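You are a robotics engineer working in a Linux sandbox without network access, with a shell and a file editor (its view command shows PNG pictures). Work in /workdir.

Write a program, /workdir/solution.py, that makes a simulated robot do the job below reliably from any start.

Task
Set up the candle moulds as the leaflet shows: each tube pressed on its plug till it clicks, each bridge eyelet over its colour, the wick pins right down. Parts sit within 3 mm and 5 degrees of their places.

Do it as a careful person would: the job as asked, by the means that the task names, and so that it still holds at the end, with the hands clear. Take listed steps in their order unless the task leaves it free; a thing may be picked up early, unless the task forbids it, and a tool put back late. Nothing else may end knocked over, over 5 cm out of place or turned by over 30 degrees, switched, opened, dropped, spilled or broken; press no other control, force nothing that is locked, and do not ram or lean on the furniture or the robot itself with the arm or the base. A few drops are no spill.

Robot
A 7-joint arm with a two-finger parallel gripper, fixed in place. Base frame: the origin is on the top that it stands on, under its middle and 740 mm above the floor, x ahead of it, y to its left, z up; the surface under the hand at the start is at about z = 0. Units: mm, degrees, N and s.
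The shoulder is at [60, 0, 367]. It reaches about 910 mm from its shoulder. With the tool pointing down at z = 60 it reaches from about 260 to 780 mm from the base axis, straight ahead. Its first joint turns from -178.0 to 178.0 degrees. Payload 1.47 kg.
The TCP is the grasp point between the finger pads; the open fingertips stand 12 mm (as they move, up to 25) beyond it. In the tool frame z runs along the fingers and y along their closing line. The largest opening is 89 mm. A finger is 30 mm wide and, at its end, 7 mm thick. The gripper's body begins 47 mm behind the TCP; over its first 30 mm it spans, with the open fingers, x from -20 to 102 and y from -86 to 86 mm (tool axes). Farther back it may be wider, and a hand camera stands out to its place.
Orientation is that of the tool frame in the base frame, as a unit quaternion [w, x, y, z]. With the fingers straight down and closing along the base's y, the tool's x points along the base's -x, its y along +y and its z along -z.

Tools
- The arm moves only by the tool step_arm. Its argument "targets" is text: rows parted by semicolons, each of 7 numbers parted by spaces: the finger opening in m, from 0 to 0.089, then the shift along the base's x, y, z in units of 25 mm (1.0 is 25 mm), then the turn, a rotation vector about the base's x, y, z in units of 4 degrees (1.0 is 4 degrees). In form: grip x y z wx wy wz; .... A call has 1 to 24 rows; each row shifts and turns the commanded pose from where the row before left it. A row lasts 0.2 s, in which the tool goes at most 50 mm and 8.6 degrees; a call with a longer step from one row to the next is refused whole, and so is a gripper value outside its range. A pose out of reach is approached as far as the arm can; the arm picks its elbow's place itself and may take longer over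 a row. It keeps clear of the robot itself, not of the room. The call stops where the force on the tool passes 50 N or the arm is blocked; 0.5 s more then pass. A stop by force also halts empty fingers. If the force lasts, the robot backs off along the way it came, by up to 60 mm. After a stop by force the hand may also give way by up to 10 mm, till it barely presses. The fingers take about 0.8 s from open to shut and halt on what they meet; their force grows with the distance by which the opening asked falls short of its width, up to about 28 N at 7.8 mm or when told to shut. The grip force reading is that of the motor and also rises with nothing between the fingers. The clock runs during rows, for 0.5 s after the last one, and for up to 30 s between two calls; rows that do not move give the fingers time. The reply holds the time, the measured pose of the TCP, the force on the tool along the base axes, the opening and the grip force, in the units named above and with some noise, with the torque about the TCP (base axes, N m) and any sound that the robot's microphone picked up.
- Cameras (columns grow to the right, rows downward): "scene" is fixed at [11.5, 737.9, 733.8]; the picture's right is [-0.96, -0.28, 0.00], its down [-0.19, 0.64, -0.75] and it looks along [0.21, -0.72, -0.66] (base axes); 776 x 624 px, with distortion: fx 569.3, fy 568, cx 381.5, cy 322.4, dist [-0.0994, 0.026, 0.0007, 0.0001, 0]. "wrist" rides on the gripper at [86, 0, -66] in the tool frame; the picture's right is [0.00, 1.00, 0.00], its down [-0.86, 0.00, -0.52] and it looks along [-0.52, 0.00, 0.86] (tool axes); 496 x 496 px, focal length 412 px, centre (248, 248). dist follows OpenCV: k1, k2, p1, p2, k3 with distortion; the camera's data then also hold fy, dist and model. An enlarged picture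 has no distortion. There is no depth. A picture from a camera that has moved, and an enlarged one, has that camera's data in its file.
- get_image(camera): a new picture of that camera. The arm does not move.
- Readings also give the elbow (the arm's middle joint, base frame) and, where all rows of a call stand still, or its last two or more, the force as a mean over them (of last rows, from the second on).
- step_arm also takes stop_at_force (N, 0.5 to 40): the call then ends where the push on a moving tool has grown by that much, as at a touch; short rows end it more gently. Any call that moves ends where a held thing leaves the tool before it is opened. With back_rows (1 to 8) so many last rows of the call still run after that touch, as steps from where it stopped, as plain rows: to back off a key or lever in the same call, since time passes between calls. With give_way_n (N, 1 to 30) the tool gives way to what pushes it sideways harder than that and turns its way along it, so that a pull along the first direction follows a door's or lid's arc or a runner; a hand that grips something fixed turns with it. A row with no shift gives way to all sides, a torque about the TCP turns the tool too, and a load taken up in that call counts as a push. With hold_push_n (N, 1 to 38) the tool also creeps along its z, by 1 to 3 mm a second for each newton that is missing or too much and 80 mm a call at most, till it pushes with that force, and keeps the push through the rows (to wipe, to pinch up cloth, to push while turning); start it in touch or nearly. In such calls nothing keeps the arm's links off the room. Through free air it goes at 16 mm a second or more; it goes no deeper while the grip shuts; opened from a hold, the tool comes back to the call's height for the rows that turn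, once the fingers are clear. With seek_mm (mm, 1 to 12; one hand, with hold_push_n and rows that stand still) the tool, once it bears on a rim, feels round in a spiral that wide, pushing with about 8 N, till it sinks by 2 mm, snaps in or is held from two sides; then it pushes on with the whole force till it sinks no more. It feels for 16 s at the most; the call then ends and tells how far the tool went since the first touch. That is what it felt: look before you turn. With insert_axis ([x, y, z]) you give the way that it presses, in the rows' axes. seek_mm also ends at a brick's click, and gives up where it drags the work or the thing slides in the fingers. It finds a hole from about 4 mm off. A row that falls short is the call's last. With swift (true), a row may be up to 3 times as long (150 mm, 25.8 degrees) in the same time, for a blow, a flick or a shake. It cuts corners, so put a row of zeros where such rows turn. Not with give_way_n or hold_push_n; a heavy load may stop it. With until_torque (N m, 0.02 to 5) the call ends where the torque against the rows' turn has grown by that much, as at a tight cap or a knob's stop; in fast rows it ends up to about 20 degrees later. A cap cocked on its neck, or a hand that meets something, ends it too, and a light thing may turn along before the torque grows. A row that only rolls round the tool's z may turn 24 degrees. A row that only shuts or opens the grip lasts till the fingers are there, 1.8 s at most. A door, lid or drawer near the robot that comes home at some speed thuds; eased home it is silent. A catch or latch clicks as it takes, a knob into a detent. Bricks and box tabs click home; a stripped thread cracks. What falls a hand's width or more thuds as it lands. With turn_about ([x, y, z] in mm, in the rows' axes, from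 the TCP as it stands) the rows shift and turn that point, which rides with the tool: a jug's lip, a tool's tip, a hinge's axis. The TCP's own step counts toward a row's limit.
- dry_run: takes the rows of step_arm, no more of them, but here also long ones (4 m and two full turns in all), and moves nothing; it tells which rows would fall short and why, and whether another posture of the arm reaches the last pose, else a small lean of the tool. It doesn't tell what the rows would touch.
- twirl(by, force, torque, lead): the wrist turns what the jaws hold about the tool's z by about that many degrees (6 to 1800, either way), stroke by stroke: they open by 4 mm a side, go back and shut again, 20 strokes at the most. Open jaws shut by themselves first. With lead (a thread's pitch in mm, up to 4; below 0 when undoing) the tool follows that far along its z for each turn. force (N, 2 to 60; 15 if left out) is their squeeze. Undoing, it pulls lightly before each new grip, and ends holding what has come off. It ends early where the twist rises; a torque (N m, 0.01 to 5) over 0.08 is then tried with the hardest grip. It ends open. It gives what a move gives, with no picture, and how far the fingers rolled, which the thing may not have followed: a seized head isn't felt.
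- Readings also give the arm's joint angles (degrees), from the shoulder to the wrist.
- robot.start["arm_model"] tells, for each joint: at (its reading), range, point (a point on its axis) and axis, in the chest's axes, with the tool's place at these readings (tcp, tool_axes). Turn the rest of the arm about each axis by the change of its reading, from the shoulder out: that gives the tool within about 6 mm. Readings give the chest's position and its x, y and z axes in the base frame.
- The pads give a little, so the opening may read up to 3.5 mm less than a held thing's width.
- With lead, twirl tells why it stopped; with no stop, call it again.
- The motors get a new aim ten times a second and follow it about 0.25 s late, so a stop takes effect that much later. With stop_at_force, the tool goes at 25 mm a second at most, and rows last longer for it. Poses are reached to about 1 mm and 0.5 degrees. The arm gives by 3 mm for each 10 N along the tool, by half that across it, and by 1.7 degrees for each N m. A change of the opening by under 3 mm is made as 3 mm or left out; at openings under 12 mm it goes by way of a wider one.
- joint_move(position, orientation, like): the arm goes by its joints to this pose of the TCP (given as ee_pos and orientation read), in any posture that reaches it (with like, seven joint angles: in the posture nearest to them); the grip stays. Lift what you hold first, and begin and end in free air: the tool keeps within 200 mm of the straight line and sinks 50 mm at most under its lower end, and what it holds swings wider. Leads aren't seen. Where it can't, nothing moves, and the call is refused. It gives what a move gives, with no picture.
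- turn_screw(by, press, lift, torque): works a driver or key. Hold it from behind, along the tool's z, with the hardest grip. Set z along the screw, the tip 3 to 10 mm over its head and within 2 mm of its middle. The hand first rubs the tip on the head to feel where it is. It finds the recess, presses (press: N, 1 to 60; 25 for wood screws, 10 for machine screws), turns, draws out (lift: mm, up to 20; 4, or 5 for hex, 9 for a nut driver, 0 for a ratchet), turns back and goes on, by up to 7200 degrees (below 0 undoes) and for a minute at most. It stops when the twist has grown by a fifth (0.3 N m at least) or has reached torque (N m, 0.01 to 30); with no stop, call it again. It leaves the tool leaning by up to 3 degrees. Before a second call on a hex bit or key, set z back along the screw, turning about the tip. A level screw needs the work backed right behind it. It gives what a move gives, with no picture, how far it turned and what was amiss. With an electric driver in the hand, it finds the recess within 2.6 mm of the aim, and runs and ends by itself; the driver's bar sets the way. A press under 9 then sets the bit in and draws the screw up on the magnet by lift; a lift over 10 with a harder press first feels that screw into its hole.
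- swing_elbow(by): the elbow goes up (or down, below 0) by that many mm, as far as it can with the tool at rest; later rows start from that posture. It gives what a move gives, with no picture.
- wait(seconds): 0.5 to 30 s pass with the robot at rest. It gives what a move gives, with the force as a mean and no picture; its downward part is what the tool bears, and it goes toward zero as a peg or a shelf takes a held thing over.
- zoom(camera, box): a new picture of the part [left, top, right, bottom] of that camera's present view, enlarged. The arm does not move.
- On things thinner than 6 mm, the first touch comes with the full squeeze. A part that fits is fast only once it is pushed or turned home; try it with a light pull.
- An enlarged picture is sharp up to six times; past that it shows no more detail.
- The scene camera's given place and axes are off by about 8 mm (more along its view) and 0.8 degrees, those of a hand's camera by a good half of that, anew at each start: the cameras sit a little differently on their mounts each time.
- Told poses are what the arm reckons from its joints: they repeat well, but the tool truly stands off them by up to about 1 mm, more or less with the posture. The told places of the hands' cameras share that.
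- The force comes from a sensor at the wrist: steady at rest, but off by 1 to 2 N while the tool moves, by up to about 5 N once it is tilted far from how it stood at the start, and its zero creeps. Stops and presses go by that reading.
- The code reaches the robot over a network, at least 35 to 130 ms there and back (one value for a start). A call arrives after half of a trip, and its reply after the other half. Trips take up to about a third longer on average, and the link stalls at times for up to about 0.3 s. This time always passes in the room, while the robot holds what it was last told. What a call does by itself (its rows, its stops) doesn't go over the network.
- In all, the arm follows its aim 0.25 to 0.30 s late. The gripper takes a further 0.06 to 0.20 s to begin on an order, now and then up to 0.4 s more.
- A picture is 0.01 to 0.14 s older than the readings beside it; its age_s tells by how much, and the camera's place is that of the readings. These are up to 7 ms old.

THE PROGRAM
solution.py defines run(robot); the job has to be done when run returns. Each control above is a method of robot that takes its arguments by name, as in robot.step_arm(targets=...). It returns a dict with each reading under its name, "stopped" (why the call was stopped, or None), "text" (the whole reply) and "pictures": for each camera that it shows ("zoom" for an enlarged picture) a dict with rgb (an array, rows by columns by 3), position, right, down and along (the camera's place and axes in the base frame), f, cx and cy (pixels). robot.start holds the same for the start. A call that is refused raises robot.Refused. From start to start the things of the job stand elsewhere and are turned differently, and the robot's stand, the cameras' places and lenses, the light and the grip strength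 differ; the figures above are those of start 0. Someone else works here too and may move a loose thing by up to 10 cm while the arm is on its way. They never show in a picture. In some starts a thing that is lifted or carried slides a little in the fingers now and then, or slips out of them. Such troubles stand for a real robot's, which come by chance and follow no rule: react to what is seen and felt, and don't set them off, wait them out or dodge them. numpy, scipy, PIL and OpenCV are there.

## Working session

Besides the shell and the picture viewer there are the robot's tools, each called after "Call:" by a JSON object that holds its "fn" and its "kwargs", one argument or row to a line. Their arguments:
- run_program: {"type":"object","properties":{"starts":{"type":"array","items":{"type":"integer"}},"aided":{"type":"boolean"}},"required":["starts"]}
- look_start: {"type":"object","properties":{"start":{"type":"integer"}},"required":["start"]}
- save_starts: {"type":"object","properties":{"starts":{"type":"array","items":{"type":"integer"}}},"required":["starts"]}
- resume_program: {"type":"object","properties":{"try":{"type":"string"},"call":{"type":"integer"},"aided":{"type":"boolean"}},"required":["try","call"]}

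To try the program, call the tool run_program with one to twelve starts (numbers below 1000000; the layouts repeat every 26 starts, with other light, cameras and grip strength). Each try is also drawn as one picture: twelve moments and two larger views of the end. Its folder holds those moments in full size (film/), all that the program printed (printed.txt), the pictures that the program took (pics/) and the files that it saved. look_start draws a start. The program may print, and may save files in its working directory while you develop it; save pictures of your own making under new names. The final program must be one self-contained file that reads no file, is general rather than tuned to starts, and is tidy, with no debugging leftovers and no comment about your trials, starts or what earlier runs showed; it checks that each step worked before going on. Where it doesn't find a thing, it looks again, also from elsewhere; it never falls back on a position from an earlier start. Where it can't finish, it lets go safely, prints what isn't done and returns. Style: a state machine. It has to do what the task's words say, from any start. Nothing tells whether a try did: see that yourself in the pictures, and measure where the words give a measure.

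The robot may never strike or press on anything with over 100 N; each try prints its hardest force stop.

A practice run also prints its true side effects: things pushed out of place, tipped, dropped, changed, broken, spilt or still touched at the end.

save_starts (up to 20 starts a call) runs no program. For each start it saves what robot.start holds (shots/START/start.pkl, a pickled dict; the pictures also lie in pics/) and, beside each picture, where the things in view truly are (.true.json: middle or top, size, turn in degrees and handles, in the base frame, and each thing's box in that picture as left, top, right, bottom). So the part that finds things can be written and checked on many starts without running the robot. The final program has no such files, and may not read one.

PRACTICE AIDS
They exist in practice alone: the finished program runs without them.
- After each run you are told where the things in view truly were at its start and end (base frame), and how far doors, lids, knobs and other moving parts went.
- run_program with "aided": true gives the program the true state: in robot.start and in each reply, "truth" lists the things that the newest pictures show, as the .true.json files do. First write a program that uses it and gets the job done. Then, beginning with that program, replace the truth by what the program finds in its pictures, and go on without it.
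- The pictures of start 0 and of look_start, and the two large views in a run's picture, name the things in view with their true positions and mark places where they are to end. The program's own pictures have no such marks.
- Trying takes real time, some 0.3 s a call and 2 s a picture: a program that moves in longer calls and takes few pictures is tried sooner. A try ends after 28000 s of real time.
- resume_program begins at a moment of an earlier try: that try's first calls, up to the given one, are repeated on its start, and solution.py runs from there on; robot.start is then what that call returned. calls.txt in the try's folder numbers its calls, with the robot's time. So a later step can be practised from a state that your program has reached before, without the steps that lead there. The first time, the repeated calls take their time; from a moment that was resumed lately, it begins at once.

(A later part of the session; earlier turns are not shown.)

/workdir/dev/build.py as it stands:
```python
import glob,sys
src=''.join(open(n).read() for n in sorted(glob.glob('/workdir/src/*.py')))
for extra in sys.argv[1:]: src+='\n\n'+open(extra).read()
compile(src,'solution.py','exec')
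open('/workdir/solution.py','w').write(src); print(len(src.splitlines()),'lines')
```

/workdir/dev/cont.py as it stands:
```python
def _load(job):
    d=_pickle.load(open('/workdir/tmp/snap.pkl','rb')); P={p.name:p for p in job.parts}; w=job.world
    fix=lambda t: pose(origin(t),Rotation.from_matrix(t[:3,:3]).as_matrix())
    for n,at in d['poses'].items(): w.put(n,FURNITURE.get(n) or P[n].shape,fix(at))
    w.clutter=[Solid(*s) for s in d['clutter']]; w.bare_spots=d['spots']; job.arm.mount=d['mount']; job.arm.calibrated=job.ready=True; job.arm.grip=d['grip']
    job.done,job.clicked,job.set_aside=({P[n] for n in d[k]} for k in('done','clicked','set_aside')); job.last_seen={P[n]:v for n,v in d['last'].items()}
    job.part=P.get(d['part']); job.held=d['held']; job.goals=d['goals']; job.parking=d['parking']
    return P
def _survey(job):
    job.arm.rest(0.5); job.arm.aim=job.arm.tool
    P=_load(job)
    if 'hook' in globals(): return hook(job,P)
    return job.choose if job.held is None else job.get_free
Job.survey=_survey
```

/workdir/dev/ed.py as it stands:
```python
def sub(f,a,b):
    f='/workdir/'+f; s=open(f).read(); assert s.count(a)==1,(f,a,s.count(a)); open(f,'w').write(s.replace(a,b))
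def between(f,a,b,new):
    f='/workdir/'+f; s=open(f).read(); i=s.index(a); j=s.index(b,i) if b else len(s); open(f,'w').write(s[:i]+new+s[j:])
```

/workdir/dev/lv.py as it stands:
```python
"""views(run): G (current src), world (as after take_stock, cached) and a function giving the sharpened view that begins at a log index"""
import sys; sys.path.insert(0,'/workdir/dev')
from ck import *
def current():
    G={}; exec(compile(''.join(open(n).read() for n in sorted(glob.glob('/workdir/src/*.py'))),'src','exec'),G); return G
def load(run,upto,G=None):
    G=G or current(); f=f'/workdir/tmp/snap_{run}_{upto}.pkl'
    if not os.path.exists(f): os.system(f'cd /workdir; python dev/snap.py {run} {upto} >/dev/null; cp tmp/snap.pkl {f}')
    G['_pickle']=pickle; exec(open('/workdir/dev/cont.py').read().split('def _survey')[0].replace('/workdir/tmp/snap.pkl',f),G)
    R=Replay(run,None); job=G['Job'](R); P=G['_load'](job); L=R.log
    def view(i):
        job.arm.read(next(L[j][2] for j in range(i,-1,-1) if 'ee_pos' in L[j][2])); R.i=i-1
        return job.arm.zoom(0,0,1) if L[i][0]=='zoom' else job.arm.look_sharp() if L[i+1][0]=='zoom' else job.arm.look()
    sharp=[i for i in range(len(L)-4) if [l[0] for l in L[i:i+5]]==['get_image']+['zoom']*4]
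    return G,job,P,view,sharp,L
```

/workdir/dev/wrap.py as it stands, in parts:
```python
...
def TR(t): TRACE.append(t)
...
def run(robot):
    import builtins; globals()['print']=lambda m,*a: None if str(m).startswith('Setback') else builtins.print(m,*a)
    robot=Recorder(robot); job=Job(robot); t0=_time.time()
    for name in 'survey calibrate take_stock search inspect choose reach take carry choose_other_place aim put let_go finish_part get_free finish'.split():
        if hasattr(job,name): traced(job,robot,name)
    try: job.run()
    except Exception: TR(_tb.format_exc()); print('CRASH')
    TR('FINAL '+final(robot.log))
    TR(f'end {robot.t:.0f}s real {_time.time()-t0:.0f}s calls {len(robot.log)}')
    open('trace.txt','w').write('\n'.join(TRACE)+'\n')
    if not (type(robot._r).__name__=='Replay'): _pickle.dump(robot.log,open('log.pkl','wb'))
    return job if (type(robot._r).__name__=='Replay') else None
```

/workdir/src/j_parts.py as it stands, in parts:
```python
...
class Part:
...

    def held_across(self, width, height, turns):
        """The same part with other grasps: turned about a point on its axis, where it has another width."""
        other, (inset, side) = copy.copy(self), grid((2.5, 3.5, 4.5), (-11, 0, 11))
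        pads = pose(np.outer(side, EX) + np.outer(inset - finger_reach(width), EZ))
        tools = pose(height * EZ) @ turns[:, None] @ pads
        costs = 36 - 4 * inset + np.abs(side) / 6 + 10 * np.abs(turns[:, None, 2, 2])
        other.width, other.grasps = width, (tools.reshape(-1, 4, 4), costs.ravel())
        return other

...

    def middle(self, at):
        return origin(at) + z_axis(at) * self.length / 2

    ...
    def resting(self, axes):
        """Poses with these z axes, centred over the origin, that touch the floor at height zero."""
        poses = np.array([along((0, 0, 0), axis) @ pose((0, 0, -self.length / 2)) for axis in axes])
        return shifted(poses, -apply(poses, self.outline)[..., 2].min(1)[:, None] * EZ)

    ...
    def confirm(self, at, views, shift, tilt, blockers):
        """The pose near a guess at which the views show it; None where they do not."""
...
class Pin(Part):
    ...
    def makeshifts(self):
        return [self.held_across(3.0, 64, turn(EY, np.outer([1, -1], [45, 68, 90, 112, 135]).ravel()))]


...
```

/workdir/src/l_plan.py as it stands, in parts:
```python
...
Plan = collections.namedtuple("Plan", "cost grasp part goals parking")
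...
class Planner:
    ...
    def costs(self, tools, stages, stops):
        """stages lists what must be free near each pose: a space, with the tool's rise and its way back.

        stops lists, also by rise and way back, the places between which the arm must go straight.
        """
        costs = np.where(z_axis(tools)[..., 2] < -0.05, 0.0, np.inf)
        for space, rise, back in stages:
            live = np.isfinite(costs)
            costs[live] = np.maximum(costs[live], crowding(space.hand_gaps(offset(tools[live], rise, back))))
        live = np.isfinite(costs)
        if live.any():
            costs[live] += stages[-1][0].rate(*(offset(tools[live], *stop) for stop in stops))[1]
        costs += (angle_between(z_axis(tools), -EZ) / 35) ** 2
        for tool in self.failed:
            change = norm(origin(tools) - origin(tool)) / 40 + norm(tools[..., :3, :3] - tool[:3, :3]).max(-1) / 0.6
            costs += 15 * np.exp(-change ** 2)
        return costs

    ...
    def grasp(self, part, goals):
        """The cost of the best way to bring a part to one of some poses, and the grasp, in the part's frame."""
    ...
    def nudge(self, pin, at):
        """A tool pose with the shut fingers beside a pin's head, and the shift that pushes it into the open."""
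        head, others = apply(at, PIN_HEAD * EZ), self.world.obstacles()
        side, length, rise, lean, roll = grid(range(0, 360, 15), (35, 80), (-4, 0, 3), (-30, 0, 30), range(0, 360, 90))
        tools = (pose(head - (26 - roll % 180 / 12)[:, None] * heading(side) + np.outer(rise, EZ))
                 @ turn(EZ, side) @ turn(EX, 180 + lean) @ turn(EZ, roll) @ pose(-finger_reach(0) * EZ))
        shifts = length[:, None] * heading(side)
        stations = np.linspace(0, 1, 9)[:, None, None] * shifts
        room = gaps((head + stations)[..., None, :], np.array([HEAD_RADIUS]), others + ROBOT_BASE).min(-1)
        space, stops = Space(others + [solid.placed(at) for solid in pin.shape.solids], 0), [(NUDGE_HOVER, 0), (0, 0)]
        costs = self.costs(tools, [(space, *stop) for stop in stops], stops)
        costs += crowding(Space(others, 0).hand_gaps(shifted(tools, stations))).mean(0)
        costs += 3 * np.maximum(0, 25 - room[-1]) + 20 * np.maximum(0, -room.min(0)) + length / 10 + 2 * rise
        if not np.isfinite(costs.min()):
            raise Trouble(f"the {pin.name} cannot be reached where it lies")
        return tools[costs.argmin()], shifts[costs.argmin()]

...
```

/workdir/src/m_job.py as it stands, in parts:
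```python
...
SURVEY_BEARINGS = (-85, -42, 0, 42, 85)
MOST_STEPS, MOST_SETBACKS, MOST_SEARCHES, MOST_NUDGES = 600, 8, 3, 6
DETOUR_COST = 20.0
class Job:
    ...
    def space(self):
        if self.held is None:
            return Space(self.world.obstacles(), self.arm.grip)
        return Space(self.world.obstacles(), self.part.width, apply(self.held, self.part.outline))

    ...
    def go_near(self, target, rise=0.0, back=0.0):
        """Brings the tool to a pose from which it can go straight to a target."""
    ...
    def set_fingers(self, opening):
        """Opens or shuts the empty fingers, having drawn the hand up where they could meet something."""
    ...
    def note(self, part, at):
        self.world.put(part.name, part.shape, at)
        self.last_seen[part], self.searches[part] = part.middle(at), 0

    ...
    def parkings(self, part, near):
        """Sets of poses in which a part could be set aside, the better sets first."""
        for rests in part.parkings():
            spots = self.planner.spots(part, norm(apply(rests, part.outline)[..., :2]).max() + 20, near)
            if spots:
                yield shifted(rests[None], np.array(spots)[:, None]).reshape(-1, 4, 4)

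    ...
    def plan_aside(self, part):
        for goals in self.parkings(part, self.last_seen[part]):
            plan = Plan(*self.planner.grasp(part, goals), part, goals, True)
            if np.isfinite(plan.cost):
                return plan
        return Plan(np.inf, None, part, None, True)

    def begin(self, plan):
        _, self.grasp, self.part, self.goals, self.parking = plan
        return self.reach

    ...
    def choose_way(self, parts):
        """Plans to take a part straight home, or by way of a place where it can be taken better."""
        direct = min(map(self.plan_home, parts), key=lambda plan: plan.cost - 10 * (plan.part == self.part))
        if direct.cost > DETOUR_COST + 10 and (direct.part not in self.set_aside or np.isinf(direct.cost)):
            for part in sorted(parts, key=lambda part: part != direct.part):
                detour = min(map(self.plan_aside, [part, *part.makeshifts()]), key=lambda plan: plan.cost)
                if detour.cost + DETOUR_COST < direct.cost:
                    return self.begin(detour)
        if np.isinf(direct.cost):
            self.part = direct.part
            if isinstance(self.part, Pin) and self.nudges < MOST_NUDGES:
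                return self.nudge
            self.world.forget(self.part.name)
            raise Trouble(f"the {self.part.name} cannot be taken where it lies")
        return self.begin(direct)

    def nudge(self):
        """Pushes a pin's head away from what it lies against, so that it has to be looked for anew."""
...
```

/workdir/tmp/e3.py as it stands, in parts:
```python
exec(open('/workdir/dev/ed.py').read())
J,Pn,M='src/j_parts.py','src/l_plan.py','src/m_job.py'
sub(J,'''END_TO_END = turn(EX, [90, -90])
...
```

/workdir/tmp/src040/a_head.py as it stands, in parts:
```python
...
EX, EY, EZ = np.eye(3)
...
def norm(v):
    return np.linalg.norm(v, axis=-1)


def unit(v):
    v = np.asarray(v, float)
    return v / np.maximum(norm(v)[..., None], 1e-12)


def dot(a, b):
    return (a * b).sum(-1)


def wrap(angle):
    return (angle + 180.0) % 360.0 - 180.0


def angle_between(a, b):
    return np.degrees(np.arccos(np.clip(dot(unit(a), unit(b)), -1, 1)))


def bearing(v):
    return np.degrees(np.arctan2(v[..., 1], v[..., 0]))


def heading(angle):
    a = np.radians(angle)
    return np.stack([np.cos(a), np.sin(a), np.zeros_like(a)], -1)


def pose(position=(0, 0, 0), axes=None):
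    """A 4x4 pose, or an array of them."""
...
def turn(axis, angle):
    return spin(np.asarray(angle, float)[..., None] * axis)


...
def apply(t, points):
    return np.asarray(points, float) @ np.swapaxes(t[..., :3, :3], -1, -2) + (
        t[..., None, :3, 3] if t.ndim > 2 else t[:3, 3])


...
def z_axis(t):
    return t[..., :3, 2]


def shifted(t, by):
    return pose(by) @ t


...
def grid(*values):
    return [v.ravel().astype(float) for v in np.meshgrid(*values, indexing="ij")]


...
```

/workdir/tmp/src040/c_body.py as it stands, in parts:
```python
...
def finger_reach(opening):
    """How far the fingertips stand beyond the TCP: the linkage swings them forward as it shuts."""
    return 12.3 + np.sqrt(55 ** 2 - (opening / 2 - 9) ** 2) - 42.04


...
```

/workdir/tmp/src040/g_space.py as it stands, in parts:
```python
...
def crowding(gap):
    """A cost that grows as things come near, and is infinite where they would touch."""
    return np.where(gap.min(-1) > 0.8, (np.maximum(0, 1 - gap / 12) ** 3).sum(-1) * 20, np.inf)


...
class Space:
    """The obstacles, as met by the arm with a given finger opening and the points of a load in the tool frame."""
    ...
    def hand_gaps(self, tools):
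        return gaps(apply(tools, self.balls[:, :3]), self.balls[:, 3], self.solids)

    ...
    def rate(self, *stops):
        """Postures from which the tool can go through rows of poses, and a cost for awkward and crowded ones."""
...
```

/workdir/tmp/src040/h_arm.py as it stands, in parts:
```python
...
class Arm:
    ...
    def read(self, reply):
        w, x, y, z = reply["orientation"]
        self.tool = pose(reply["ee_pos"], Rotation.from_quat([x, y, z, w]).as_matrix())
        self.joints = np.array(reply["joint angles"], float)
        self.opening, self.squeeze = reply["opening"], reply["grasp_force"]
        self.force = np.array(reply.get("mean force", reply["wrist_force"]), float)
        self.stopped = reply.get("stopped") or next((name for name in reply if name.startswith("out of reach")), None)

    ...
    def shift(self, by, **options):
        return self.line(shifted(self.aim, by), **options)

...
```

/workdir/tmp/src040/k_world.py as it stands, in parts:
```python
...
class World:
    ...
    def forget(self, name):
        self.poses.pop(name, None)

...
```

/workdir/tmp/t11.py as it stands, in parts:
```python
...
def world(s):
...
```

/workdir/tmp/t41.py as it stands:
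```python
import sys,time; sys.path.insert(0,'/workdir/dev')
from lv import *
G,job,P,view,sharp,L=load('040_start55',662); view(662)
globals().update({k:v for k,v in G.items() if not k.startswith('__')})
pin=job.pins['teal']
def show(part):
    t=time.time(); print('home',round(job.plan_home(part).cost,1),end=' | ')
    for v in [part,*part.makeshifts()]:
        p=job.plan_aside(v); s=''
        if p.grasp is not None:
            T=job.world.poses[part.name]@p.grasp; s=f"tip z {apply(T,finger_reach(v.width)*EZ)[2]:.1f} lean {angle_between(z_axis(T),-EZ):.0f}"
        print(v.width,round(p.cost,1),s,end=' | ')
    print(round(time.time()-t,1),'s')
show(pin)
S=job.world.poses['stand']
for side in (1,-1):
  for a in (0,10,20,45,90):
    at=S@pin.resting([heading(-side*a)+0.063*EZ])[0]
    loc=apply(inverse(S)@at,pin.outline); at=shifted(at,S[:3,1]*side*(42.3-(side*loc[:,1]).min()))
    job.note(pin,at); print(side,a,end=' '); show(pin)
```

```bash
cd /workdir && cat > tmp/e4.py <<'E'
exec(open('/workdir/dev/ed.py').read())
M='src/m_job.py'
sub(M,'''            if isinstance(self.part, Pin) and self.nudges < MOST_NUDGES:
''','''            lying = abs(self.world.poses[self.part.name][2, 2]) < 0.3
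            if isinstance(self.part, Pin) and lying and self.nudges < MOST_NUDGES:
''')
E
python tmp/e4.py; python - <<'E'
s=open('/workdir/tmp/t41.py').read()
s=s.replace("    print(round(time.time()-t,1),'s')","""    at=job.world.poses.pop(part.name)
    try:
        T,d=job.planner.nudge(part,at); print('nudge tip',apply(T,finger_reach(0)*EZ)[2].round(1),'dir',round(wrap(bearing(d)-bearing(z_axis(at)))),round(norm(d)),'lean',round(angle_between(z_axis(T),-EZ)),'x.d',round(dot(T[:3,0],unit(d)),1),end=' ')
    except Trouble as e: print('no nudge',end=' ')
    print(round(time.time()-t,1),'s')""").replace("show(pin)\nS=","job.note(pin,pin.confirm(job.world.poses[pin.name],[view(i) for i in (600,608,616)],2,2,[])); view(662); show(pin)\nS=")
open('/workdir/tmp/t41.py','w').write(s)
E
/usr/bin/time -f %MkB python tmp/t41.py
```

```text
bash: /usr/bin/time: No such file or directory
```

```bash
cd /workdir && echo "import resource; print(resource.getrusage(resource.RUSAGE_SELF).ru_maxrss/1e3)" >> tmp/t41.py; python tmp/t41.py
```

```text
home inf | 15.0 inf  | 3.0 inf  | nudge tip 10.5 dir -120 35 lean 0 x.d -0.0 1.1 s
1 0 home inf | 15.0 inf  | 3.0 inf  | nudge tip 10.9 dir 0 35 lean 30 x.d -1.0 2.4 s
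1 10 home inf | 15.0 inf  | 3.0 inf  | nudge tip 10.9 dir -170 35 lean 30 x.d 1.0 2.8 s
1 20 home inf | 15.0 inf  | 3.0 101.4 tip z 12.2 lean 49 | nudge tip 10.9 dir -160 35 lean 30 x.d 1.0 2.9 s
1 45 home inf | 15.0 inf  | 3.0 54.4 tip z 3.1 lean 4 | nudge tip 10.9 dir 45 35 lean 30 x.d -1.0 3.2 s
1 90 home inf | 15.0 inf  | 3.0 90.5 tip z 8.1 lean 26 | nudge tip 10.9 dir -90 35 lean 30 x.d 1.0 3.7 s
-1 0 home inf | 15.0 inf  | 3.0 inf  | nudge tip 10.9 dir 0 35 lean 30 x.d 1.0 3.2 s
-1 10 home inf | 15.0 inf  | 3.0 inf  | nudge tip 10.9 dir 170 35 lean 30 x.d 1.0 3.1 s
-1 20 home inf | 15.0 inf  | 3.0 95.2 tip z 12.2 lean 49 | nudge tip 10.9 dir 160 35 lean 30 x.d 1.0 3.2 s
-1 45 home inf | 15.0 inf  | 3.0 55.2 tip z 3.1 lean 4 | nudge tip 10.9 dir 135 35 lean 30 x.d 1.0 3.8 s
-1 90 home inf | 15.0 inf  | 3.0 55.8 tip z 3.1 lean 4 | nudge tip 10.9 dir 90 35 lean 30 x.d 1.0 3.8 s
262.576
```

```bash
cd /workdir && cat > tmp/e5.py <<'E'
exec(open('/workdir/dev/ed.py').read())
J,Pn,M='src/j_parts.py','src/l_plan.py','src/m_job.py'
sub(J,'grid((2.5, 3.5, 4.5), (-11, 0, 11))','grid((2.5, 3.5), (-11, 0, 11))')
sub(J,'costs = 36 - 4 * inset + np.abs(side) / 6 + 10 * np.abs(turns[:, None, 2, 2])','costs = np.tile(36 - 5 * inset + np.abs(side) / 6, len(turns))')
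sub(J,'(tools.reshape(-1, 4, 4), costs.ravel())','(tools.reshape(-1, 4, 4), costs)')
between(J,'    def held_across(','    def middle(self, at):','''    def held_across(self, width, height, axis):
        """The same part with other grasps: turned square about an axis at a height where it has another width."""
        other, (angle, inset, side) = copy.copy(self), grid((90, -90), (2.5, 3.5), (-11, 0, 11))
        pads = pose(np.outer(side, EX) + np.outer(inset - finger_reach(width), EZ))
        other.width, other.grasps = width, (pose(height * EZ) @ turn(axis, angle) @ pads, 36 - 5 * inset + abs(side) / 6)
        return other

    def makeshifts(self):
        """Ways of holding it that serve to take it away from something that it lies against."""
        return [self.held_across(self.length, self.length / 2, EX)]

''')
sub(J,'self.held_across(3.0, 64, turn(EY, np.outer([1, -1], [45, 68, 90, 112, 135]).ravel()))','self.held_across(3.0, 64, EY)')
sub(J,'''        other.width, other.grasps = width, (pose(height * EZ) @ turn(axis, angle) @ pads, 36 - 5 * inset + abs(side) / 6)
''','''        other.width = width
        other.grasps = pose(height * EZ) @ turn(axis, angle) @ pads, 36 - 5 * inset + np.abs(side) / 6
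''')
sub(Pn,'''        side, length, rise, lean, roll = grid(range(0, 360, 15), (35, 80), (-4, 0, 3), (-30, 0, 30), range(0, 360, 90))
''','''        side, length, rise, lean, roll = grid(np.arange(0, 360, 15), (35, 90, 170), (-4, 0, 3), (-30, 0, 30),
                                              np.arange(0, 360, 90))
''')
sub(Pn,'np.linspace(0, 1, 9)[:, None, None]','np.linspace(0, 1, 12)[:, None, None]')
sub(Pn,'''        costs += crowding(Space(others, 0).hand_gaps(shifted(tools, stations))).mean(0)
''','''        live = np.isfinite(costs)
        costs[live] += crowding(Space(others, 0).hand_gaps(shifted(tools[live], stations[:, live]))).mean(0)
''')
E
python tmp/e5.py; python dev/lint.py; python tmp/t41.py; cat > tmp/h1.py <<'E'
def hook(job,P):
    todo=['shaft','wall']
    cw=job.choose_way
    def choose_way(parts):
        pin=parts[0]; S=job.world.poses['stand']
        if todo and job.nudges and np.isfinite(job.plan_aside(pin).cost):
            k=todo.pop(0); TR('forced '+k)
            if k=='shaft':
                v=pin.makeshifts()[0]; g=shifted(S@pin.resting([heading(a)+0.063*EZ for a in (0,180)]),S[:3,1]*-68)
                p=Plan(*job.planner.grasp(v,g),v,g,True); TR(f'cost {p.cost}')
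                return job.begin(p)
        if todo==['wall']:
            todo.pop(); k='wall'
        if not todo and locals().get('k')=='wall':
            at=job.world.poses[pin.name]; d=S[:3,1]
            T=pose(apply(at,88*EZ)*[1,1,0]-22*d+2*EZ)@turn(EZ,bearing(d)+90)@turn(EX,180)@pose(-finger_reach(0)*EZ)
            job.set_fingers(0); job.go_near(T,rise=30); job.arm.shift(-30*EZ,step=4,stop_at_force=5); job.arm.shift(22*d,step=2,stop_at_force=4); job.arm.shift(-10*d+30*EZ)
            job.world.forget(pin.name); return job.choose
        return cw(parts)
    job.choose_way=choose_way
    return job.choose
E
sed -i 's/inspect choose reach/inspect choose nudge reach/' dev/wrap.py; python dev/build.py dev/wrap.py dev/cont.py tmp/h1.py
```

```text
home inf | 15.0 inf  | 3.0 inf  | nudge tip 10.5 dir -120 35 lean 0 x.d -0.0 2.1 s
1 0 home inf | 15.0 inf  | 3.0 inf  | nudge tip 10.9 dir 0 170 lean 30 x.d -1.0 1.0 s
1 10 home inf | 15.0 inf  | 3.0 inf  | nudge tip 10.9 dir -170 35 lean 30 x.d 1.0 1.0 s
1 20 home inf | 15.0 inf  | 3.0 inf  | nudge tip 10.9 dir -160 35 lean 30 x.d 1.0 1.0 s
1 45 home inf | 15.0 inf  | 3.0 51.9 tip z 3.1 lean 4 | nudge tip 10.9 dir 45 170 lean 30 x.d -1.0 1.1 s
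1 90 home inf | 15.0 inf  | 3.0 inf  | nudge tip 10.9 dir 90 170 lean 30 x.d -1.0 1.0 s
-1 0 home inf | 15.0 inf  | 3.0 inf  | nudge tip 10.9 dir 0 35 lean 30 x.d 1.0 1.3 s
-1 10 home inf | 15.0 inf  | 3.0 inf  | nudge tip 10.9 dir 170 35 lean 30 x.d 1.0 1.2 s
-1 20 home inf | 15.0 inf  | 3.0 inf  | nudge tip 10.9 dir 160 35 lean 30 x.d 1.0 1.2 s
-1 45 home inf | 15.0 inf  | 3.0 52.7 tip z 3.1 lean 4 | nudge tip 10.9 dir 135 35 lean 30 x.d 1.0 1.3 s
-1 90 home inf | 15.0 inf  | 3.0 53.3 tip z 3.1 lean 4 | nudge tip 10.9 dir 90 35 lean 30 x.d 1.0 1.2 s
231.496
2438 lines
```

Call:
{"fn": "resume_program", "kwargs": {
  "try": "040_start55",
  "call": 662,
  "aided": true
}}

```text
start 55: the program ran to its end; ended at 1228 s after 167 calls; force stops 0; side effects: none; picture: runs/043_start55/film.png
truly, at the start (base frame, mm): candle mould stand middle [463.0, 18.0, 62.0], turned -135.0 degrees; red mould plug middle [591.0, 226.0, 19.0], turned -178.0 degrees; wick pin middle [252.0, -110.0, 63.0], turned -139.0 degrees; yellow mould plug middle [605.0, 121.0, 19.0], turned 62.0 degrees; wick pin middle [207.0, -149.0, 63.0], turned -139.0 degrees; teal mould plug middle [677.0, 89.0, 18.0], turned -32.0 degrees; wick pin middle [161.0, -188.0, 63.0], turned -139.0 degrees; pin bridge middle [162.0, -96.0, 21.0], turned -139.0 degrees; slim mould tube middle [571.0, 294.0, 24.0], turned -58.0 degrees; middle mould tube middle [661.0, 251.0, 43.0], turned -135.0 degrees; stout mould tube middle [714.0, 198.0, 43.0], turned -135.0 degrees; leaflet middle [633.0, -152.0, 133.0], turned -135.0 degrees; teal t-shirt middle [196.0, -427.0, 30.0], its own corners (two of the hem, then the upper outer ends) [[146.0, -400.0, 1.0], [199.0, -364.0,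 1.0], [251.0, -346.0, 1.0], [215.0, -470.0, 1.0]], the middle of its top edge [224.0, -382.0, 33.0], 21% lying open; pin board middle [185.0, -122.0, 27.0], turned -139.0 degrees
truly, at the end (base frame, mm): candle mould stand middle [463.0, 18.0, 62.0], turned -135.0 degrees; red mould plug middle [513.0, 67.0, 31.0], turned -179.0 degrees; wick pin middle [514.0, 67.0, 80.0], turned -135.0 degrees; yellow mould plug middle [468.0, 22.0, 31.0], turned 77.0 degrees; wick pin middle [469.0, 21.0, 80.0], turned -75.0 degrees; teal mould plug middle [417.0, -29.0, 31.0], turned -117.0 degrees; wick pin middle [418.0, -29.0, 80.0], turned 0.0 degrees; pin bridge middle [464.0, 17.0, 113.0], turned -135.0 degrees; slim mould tube middle [513.0, 67.0, 69.0], turned 108.0 degrees; middle mould tube middle [468.0, 22.0, 69.0], turned -134.0 degrees; stout mould tube middle [417.0, -29.0, 69.0], turned -120.0 degrees; leaflet middle [633.0, -152.0, 133.0], turned -135.0 degrees; pin board middle [185.0, -122.0, 27.0], turned -139.0 degrees; teal t-shirt middle [196.0, -427.0, 30.0], its own corners (two of the hem, then the upper outer ends) [[146.0, -400.0, 1.0], [199.0, -364.0, 1.0], [251.0, -346.0, 1.0], [215.0, -470.0, 1.0]], the middle of its top edge [224.0, -382.0, 33.0], 21% lying open
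The candle moulds are set up.
```

```bash
cd /workdir; python dev/tr.py 043_start55 all | cut -c1-170
```

```text
== 043_start55
1 998s survey pin (teal)
2 1006s reach pin (teal) [0.82 d[0.4,-0.8,2.2] r2.1]
8 1025s nudge pin (teal)
18 1053s search pin (teal)
forced shaft
cost inf
46 1053s reach pin (teal) TROUBLE Traceback (most recent call last):
  File "solution.py", line 2356, in g
    try: return f()
                ~^^
  File "solution.py", line 2137, in reach
    cost = self.planner.taking(part, (at @ self.grasp)[None])[0]
                                      ~~~^~~~~~~~~~~~
ValueError: matmul: Input operand 1 does not have enough dimensions (has 0, gufunc core with signature (n?,k),(k,m?)->(n?,m?) requires 1)

46 1064s get_free pin (teal)
forced wall
61 1116s search pin (teal)
88 1135s reach pin (teal) [0.90 d[-0.0,-0.1,0.7] r0.4]
98 1155s take pin (teal) open=14.8 lean=55
109 1182s carry pin (teal) [0.89 d[0.2,0.3,-0.1] r0.0]
129 1182s aim pin (teal) [0.95 d[1.6,-0.5,-0.4] r0.8] [0.95 d[1.7,-0.6,-0.3] r0.8]
130 1200s put pin (teal) h=-3.0 calls=10
140 1204s let_go pin (teal) [0.91 d[0.0,0.2,-0.5] r0.4]
143 1204s finish_part pin (teal)
143 1224s inspect pin (teal) [0.86 d[0.3,0.0,-0.0] r0.0] [0.82 d[1.1,0.6,-0.4] r1.0] [0.80 d[1.1,-0.4,-0.1] r0.5] [0.80 d[1.6,-0.6,-0.1] r0.8] [0.81 d[0.6,0.3,-0.5] r0.4]
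167 1228s finish pin (teal)
FINAL  red:1,0 yel:1,0 tea:1,0 sli:1,0 mid:1,0 sto:1,0 pin:1,0 pin:2,-1 pin:2,-1 pin:2,-1
end 1228s real 267s calls 168
```

```bash
cd /workdir && sed -i 's/S\[:3,1\]\*-68/S[:3,1]*-110/' tmp/h1.py && python - <<'E'
s=open('/workdir/tmp/h1.py').read()
a=s.index("            T=pose(apply"); b=s.index("            job.world.forget")
s=s[:a]+"""            T=pose(apply(at,70*EZ)*[1,1,0]-22*d+2.5*EZ)@turn(EZ,bearing(d)+90)@turn(EX,180-25)@pose(-finger_reach(0)*EZ)
            if dot(z_axis(T),d)<0: T=T@pose(finger_reach(0)*EZ)@turn(EX,50)@pose(-finger_reach(0)*EZ)
            if not np.isfinite(job.space().rate(T[None])[1][0]): T=T@turn(EZ,180)
            job.set_fingers(0); job.go_near(T,rise=30); job.arm.shift(-29*EZ,step=4,stop_at_force=5); job.arm.shift(76*d,step=2,stop_at_force=4); job.arm.shift(-30*d+30*EZ)
"""+s[b:]
open('/workdir/tmp/h1.py','w').write(s)
E
python dev/build.py dev/wrap.py dev/cont.py tmp/h1.py
```

```text
2440 lines
```

Call:
{"fn": "resume_program", "kwargs": {
  "try": "040_start55",
  "call": 662,
  "aided": true
}}

```text
start 55: the program ran to its end; ended at 1850 s after 671 calls; force stops 0; side effects: none; picture: runs/044_start55/film.png
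truly, at the start (base frame, mm): candle mould stand middle [463.0, 18.0, 62.0], turned -135.0 degrees; red mould plug middle [591.0, 226.0, 19.0], turned -178.0 degrees; wick pin middle [252.0, -110.0, 63.0], turned -139.0 degrees; yellow mould plug middle [605.0, 121.0, 19.0], turned 62.0 degrees; wick pin middle [207.0, -149.0, 63.0], turned -139.0 degrees; teal mould plug middle [677.0, 89.0, 18.0], turned -32.0 degrees; wick pin middle [161.0, -188.0, 63.0], turned -139.0 degrees; pin bridge middle [162.0, -96.0, 21.0], turned -139.0 degrees; slim mould tube middle [571.0, 294.0, 24.0], turned -58.0 degrees; middle mould tube middle [661.0, 251.0, 43.0], turned -135.0 degrees; stout mould tube middle [714.0, 198.0, 43.0], turned -135.0 degrees; leaflet middle [633.0, -152.0, 133.0], turned -135.0 degrees; teal t-shirt middle [196.0, -427.0, 30.0], its own corners (two of the hem, then the upper outer ends) [[146.0, -400.0, 1.0], [199.0, -364.0, 1.0], [251.0, -346.0, 1.0], [215.0, -470.0, 1.0]], the middle of its top edge [224.0, -382.0, 33.0], 21% lying open; pin board middle [185.0, -122.0, 27.0], turned -139.0 degrees
truly, at the end (base frame, mm): candle mould stand middle [463.0, 18.0, 62.0], turned -135.0 degrees; red mould plug middle [513.0, 67.0, 31.0], turned -179.0 degrees; wick pin middle [513.0, 66.0, 80.0], turned -135.0 degrees; yellow mould plug middle [468.0, 22.0, 31.0], turned 77.0 degrees; wick pin middle [468.0, 21.0, 80.0], turned -75.0 degrees; wick pin middle [417.0, -30.0, 80.0], turned 85.0 degrees; pin bridge middle [463.0, 16.0, 113.0], turned -135.0 degrees; slim mould tube middle [513.0, 67.0, 69.0], turned 108.0 degrees; middle mould tube middle [468.0, 22.0, 69.0], turned -134.0 degrees; stout mould tube middle [417.0, -29.0,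 69.0], turned -120.0 degrees; leaflet middle [633.0, -152.0, 133.0], turned -135.0 degrees; tube board middle [633.0, 216.0, 4.0], turned -135.0 degrees; pin board middle [185.0, -122.0, 27.0], turned -139.0 degrees
The candle moulds are set up.
```

```bash
cd /workdir; python dev/tr.py 044_start55 all | cut -c1-170
```

```text
== 044_start55
1 998s survey pin (teal)
2 1006s reach pin (teal) [0.83 d[0.4,-0.7,2.2] r2.1]
8 1025s nudge pin (teal)
18 1055s search pin (teal)
forced shaft
cost 57.10581518972581
46 1079s reach pin (teal) [0.88 d[-0.7,0.4,0.1] r0.3]
55 1099s take pin (teal) park open=2.7 lean=4
66 1121s carry pin (teal)
77 1121s aim pin (teal) [0.85 d[0.0,-0.2,5.0] r1.1] [0.86 d[0.1,-0.1,6.8] r1.9]
78 1133s put pin (teal) h=0.8 calls=8
86 1136s let_go pin (teal) [0.76 d[-0.3,-0.2,-0.5] r0.4] [0.77 d[-0.3,-0.3,-1.0] r0.6]
forced wall
101 1188s search pin (teal)
128 1220s nudge pin (teal)
140 1247s search pin (teal)
166 1276s nudge pin (teal)
176 1298s search pin (teal)
201 1314s nudge pin (teal) TROUBLE joint_move was refused: it found no way there; nothing moved
  !refused joint_move it found no way there; nothing moved
210 1319s get_free pin (teal)
212 1432s search pin (teal)
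349 1448s nudge pin (teal) TROUBLE joint_move was refused: it found no way there; nothing moved
  !refused joint_move it found no way there; nothing moved
358 1453s get_free pin (teal)
360 1477s search pin (teal)
388 1502s nudge pin (teal)
397 1525s search pin (teal)
423 1542s reach pin (teal) [0.85 d[0.1,0.8,-0.4] r0.9]
433 1548s reach pin (teal) [0.82 d[-0.0,-0.3,0.0] r0.6]
439 1548s choose pin (teal) TROUBLE the wick pin (teal) cannot be taken where it lies
439 1553s get_free pin (teal)
441 1576s search pin (teal)
466 1604s reach pin (teal) [0.74 d[-0.0,0.2,-0.3] r0.6] [0.75 d[-0.7,0.3,0.8] r0.3]
476 1620s take pin (teal) park open=2.7 lean=5
484 1655s carry pin (teal)
514 1655s aim pin (teal) [0.82 d[-0.5,0.5,-0.8] r0.8] [0.80 d[-0.9,-0.1,-8.7] r8.6]
519 1670s put pin (teal) h=-0.2 calls=9
528 1673s let_go pin (teal) [0.72 d[1.7,0.6,-1.1] r0.6] [0.72 d[2.1,1.0,-1.3] r1.1]
531 1683s reach pin (teal) [0.85 d[0.3,-0.2,-0.2] r0.3]
539 1704s take pin (teal) open=14.8 lean=11
550 1728s carry pin (teal) [0.00 d[0.0,0.0,0.0] r0.0]
569 1796s inspect pin (teal) [0.83 d[-0.0,0.1,0.0] r0.0] [0.81 d[0.0,-0.7,0.4] r0.5] [0.86 d[0.5,0.2,-1.0] r0.5] [0.90 d[-0.3,-0.4,-1.1] r0.5] [0.83 d[-0.4,-0.2,-0.6] r0.
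632 1826s carry pin (teal)
654 1826s aim pin (teal) [0.93 d[0.5,1.8,-0.5] r0.3] [0.97 d[0.9,3.5,-1.2] r0.3]
659 1844s put pin (teal) h=-3.4 calls=9
668 1847s let_go pin (teal) [0.92 d[-0.1,-0.3,-0.8] r0.4]
671 1847s finish_part pin (teal)
671 1849s finish pin (teal)
FINAL  red:1,0 yel:1,0 tea:1,0 sli:1,0 mid:1,0 sto:1,0 pin:2,0 pin:2,-1 pin:1,-1/1 pin:1,-1/1
end 1849s real 1016s calls 672
```

```bash
cd /workdir && sed -i 's/MOST_NUDGES = 600, 8, 3, 6/MOST_NUDGES = 600, 8, 3, 10/' src/m_job.py; python dev/tr.py 040_start74 all | head -6 | cut -c1-120; n=$(python dev/tr.py 040_start74 all | grep -m1 " reach " | cut -d' ' -f1); echo $((n-1)); python dev/snap.py 040_start74 $((n-1)) | tail -1; cat > tmp/h2.py <<'E'
def hook(job,P):
    def plans():
        yield job.plan_aside(P['teal tube'].makeshifts()[0])
        yield job.plan_aside(P['red tube'].makeshifts()[0])
        for n in ('yellow plug',):
            p=P[n]; g=list(job.parkings(p,job.last_seen[p]))[1]
            yield Plan(*job.planner.grasp(p,g),p,g,True)
            yield job.plan_aside(p.makeshifts()[0])
    it=plans()
    def choose():
        for p in it:
            TR(f'forced {p.part.name} {p.cost}')
            if np.isfinite(p.cost): return job.begin(p)
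    job.choose=choose
    return choose
E
python dev/build.py dev/wrap.py dev/cont.py tmp/h2.py
```

```text
== 040_start74
1 20s survey
17 58s calibrate  mount [-0.5, 3.7, 3.6] [-0.39 -0.27 -0.5 ] stand [323.0, -61.6] -86.3
51 106s take_stock  missing []
90 150s reach teal tube [0.98 d[-0.5,0.7,-1.1] r0.1] [0.93 d[0.2,0.4,-0.1] r0.2]
101 170s take teal tube park open=48.1 lean=45
89
[] teal tube False ['stand', 'tube board', 'pin board', 'leaflet', 'wick pin (red)', 'wick pin (yellow)', 'wick pin (teal)', 'bridge', 'red plug', 'yellow plug', 'teal plug', 'red tube', 'yellow tube', 'teal tube']
2432 lines
```

Call:
{"fn": "resume_program", "kwargs": {
  "try": "040_start74",
  "call": 89,
  "aided": true
}}

```text
start 74: the program ran to its end; ended at 253 s after 105 calls; force stops 0; side effects: none; picture: runs/045_start74/film.png
truly, at the start (base frame, mm): candle mould stand middle [323.0, -62.0, 62.0], turned -86.0 degrees; red mould plug middle [174.0, 119.0, 17.0], turned -103.0 degrees; wick pin middle [265.0, -296.0, 63.0], turned -85.0 degrees; yellow mould plug middle [281.0, 116.0, 19.0], turned 175.0 degrees; wick pin middle [270.0, -355.0, 63.0], turned -85.0 degrees; teal mould plug middle [398.0, 143.0, 19.0], turned 135.0 degrees; wick pin middle [274.0, -415.0, 63.0], turned -85.0 degrees; pin bridge middle [200.0, -360.0, 21.0], turned -85.0 degrees; slim mould tube middle [237.0, 231.0, 24.0], turned -31.0 degrees; middle mould tube middle [314.0, 181.0, 28.0], turned -106.0 degrees; stout mould tube middle [407.0, 231.0, 32.0], turned -60.0 degrees; pin board middle [235.0, -357.0, 27.0], turned -85.0 degrees; leaflet middle [556.0, -75.0, 133.0], turned -88.0 degrees; teal t-shirt middle [440.0, -563.0, 30.0], its own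 corners (two of the hem, then the upper outer ends) [[386.0, -579.0, 1.0], [399.0, -517.0, 1.0], [422.0, -467.0, 1.0], [485.0, -580.0, 1.0]], the middle of its top edge [428.0, -512.0, 33.0], 21% lying open
truly, at the end (base frame, mm): candle mould stand middle [323.0, -62.0, 62.0], turned -86.0 degrees; red mould plug middle [174.0, 119.0, 17.0], turned -103.0 degrees; wick pin middle [265.0, -296.0, 63.0], turned -85.0 degrees; yellow mould plug middle [281.0, 116.0, 19.0], turned 175.0 degrees; wick pin middle [270.0, -355.0, 63.0], turned -85.0 degrees; teal mould plug middle [398.0, 143.0, 19.0], turned 135.0 degrees; wick pin middle [274.0, -415.0, 63.0], turned -85.0 degrees; pin bridge middle [200.0, -360.0, 21.0], turned -85.0 degrees; middle mould tube middle [313.0, 177.0, 28.0], turned -106.0 degrees; stout mould tube middle [508.0, 242.0, 24.0], turned 135.0 degrees; tube board middle [295.0, 200.0, 4.0], turned -90.0 degrees; leaflet middle [556.0, -75.0, 133.0], turned -88.0 degrees; purple towel middle [261.0, 471.0, 28.0], its own corners [[201.0, 527.0, 55.0], [168.0, 418.0, 33.0], [318.0, 408.0, 38.0], [352.0, 524.0, 8.0]], 18% lying open; green linen box middle [260.0, 470.0, 35.0], turned -90.0 degrees
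Not done: red plug, yellow plug, teal plug, red tube, yellow tube, teal tube, bridge, wick pin (red), wick pin (yellow), wick pin (teal).
```

```bash
cd /workdir; python dev/tr.py 045_start74 all | cut -c1-170
```

```text
== 045_start74
1 107s survey teal tube
forced teal tube 19.923948761453676
2 123s reach teal tube [0.97 d[-0.9,0.1,-0.6] r0.1] [0.88 d[-0.2,-0.3,0.1] r0.2]
12 142s take teal tube park open=69.7 lean=0
22 150s carry teal tube
27 150s aim teal tube [0.97 d[0.2,0.8,0.2] r0.1] [0.97 d[0.2,0.8,0.2] r0.2]
32 164s put teal tube h=1.3 calls=9
41 168s let_go teal tube [0.98 d[-2.1,2.7,0.8] r0.1]
forced red tube 20.934234830705524
44 181s reach red tube [0.91 d[2.2,-1.9,0.4] r0.6] [0.95 d[-1.4,-3.7,-0.2] r0.1]
53 200s take red tube park open=69.9 lean=0
62 217s carry red tube
73 217s aim red tube [0.85 d[-0.0,-0.0,-0.3] r0.1] [0.93 d[0.9,-1.7,-1.7] r0.2]
78 231s put red tube h=-0.7 calls=9
87 234s let_go red tube [0.95 d[-0.1,1.3,0.7] r0.4]
forced yellow plug 28.53013287436227
90 248s reach yellow plu [0.97 d[0.3,0.8,-0.6] r1.7] [0.94 d[0.6,0.7,-0.4] r0.2]
forced yellow plug inf
105 253s finish yellow plu
FINAL  red:182,-14/28 yel:177,-12 tea:280,-12 sli:480,-53/90 mid:233,-41/90 sto:411,-45/90 pin:322,-92 pin:308,-18/1 pin:247,-18/1 pin:179,-18/1
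end 253s real 196s calls 106
```

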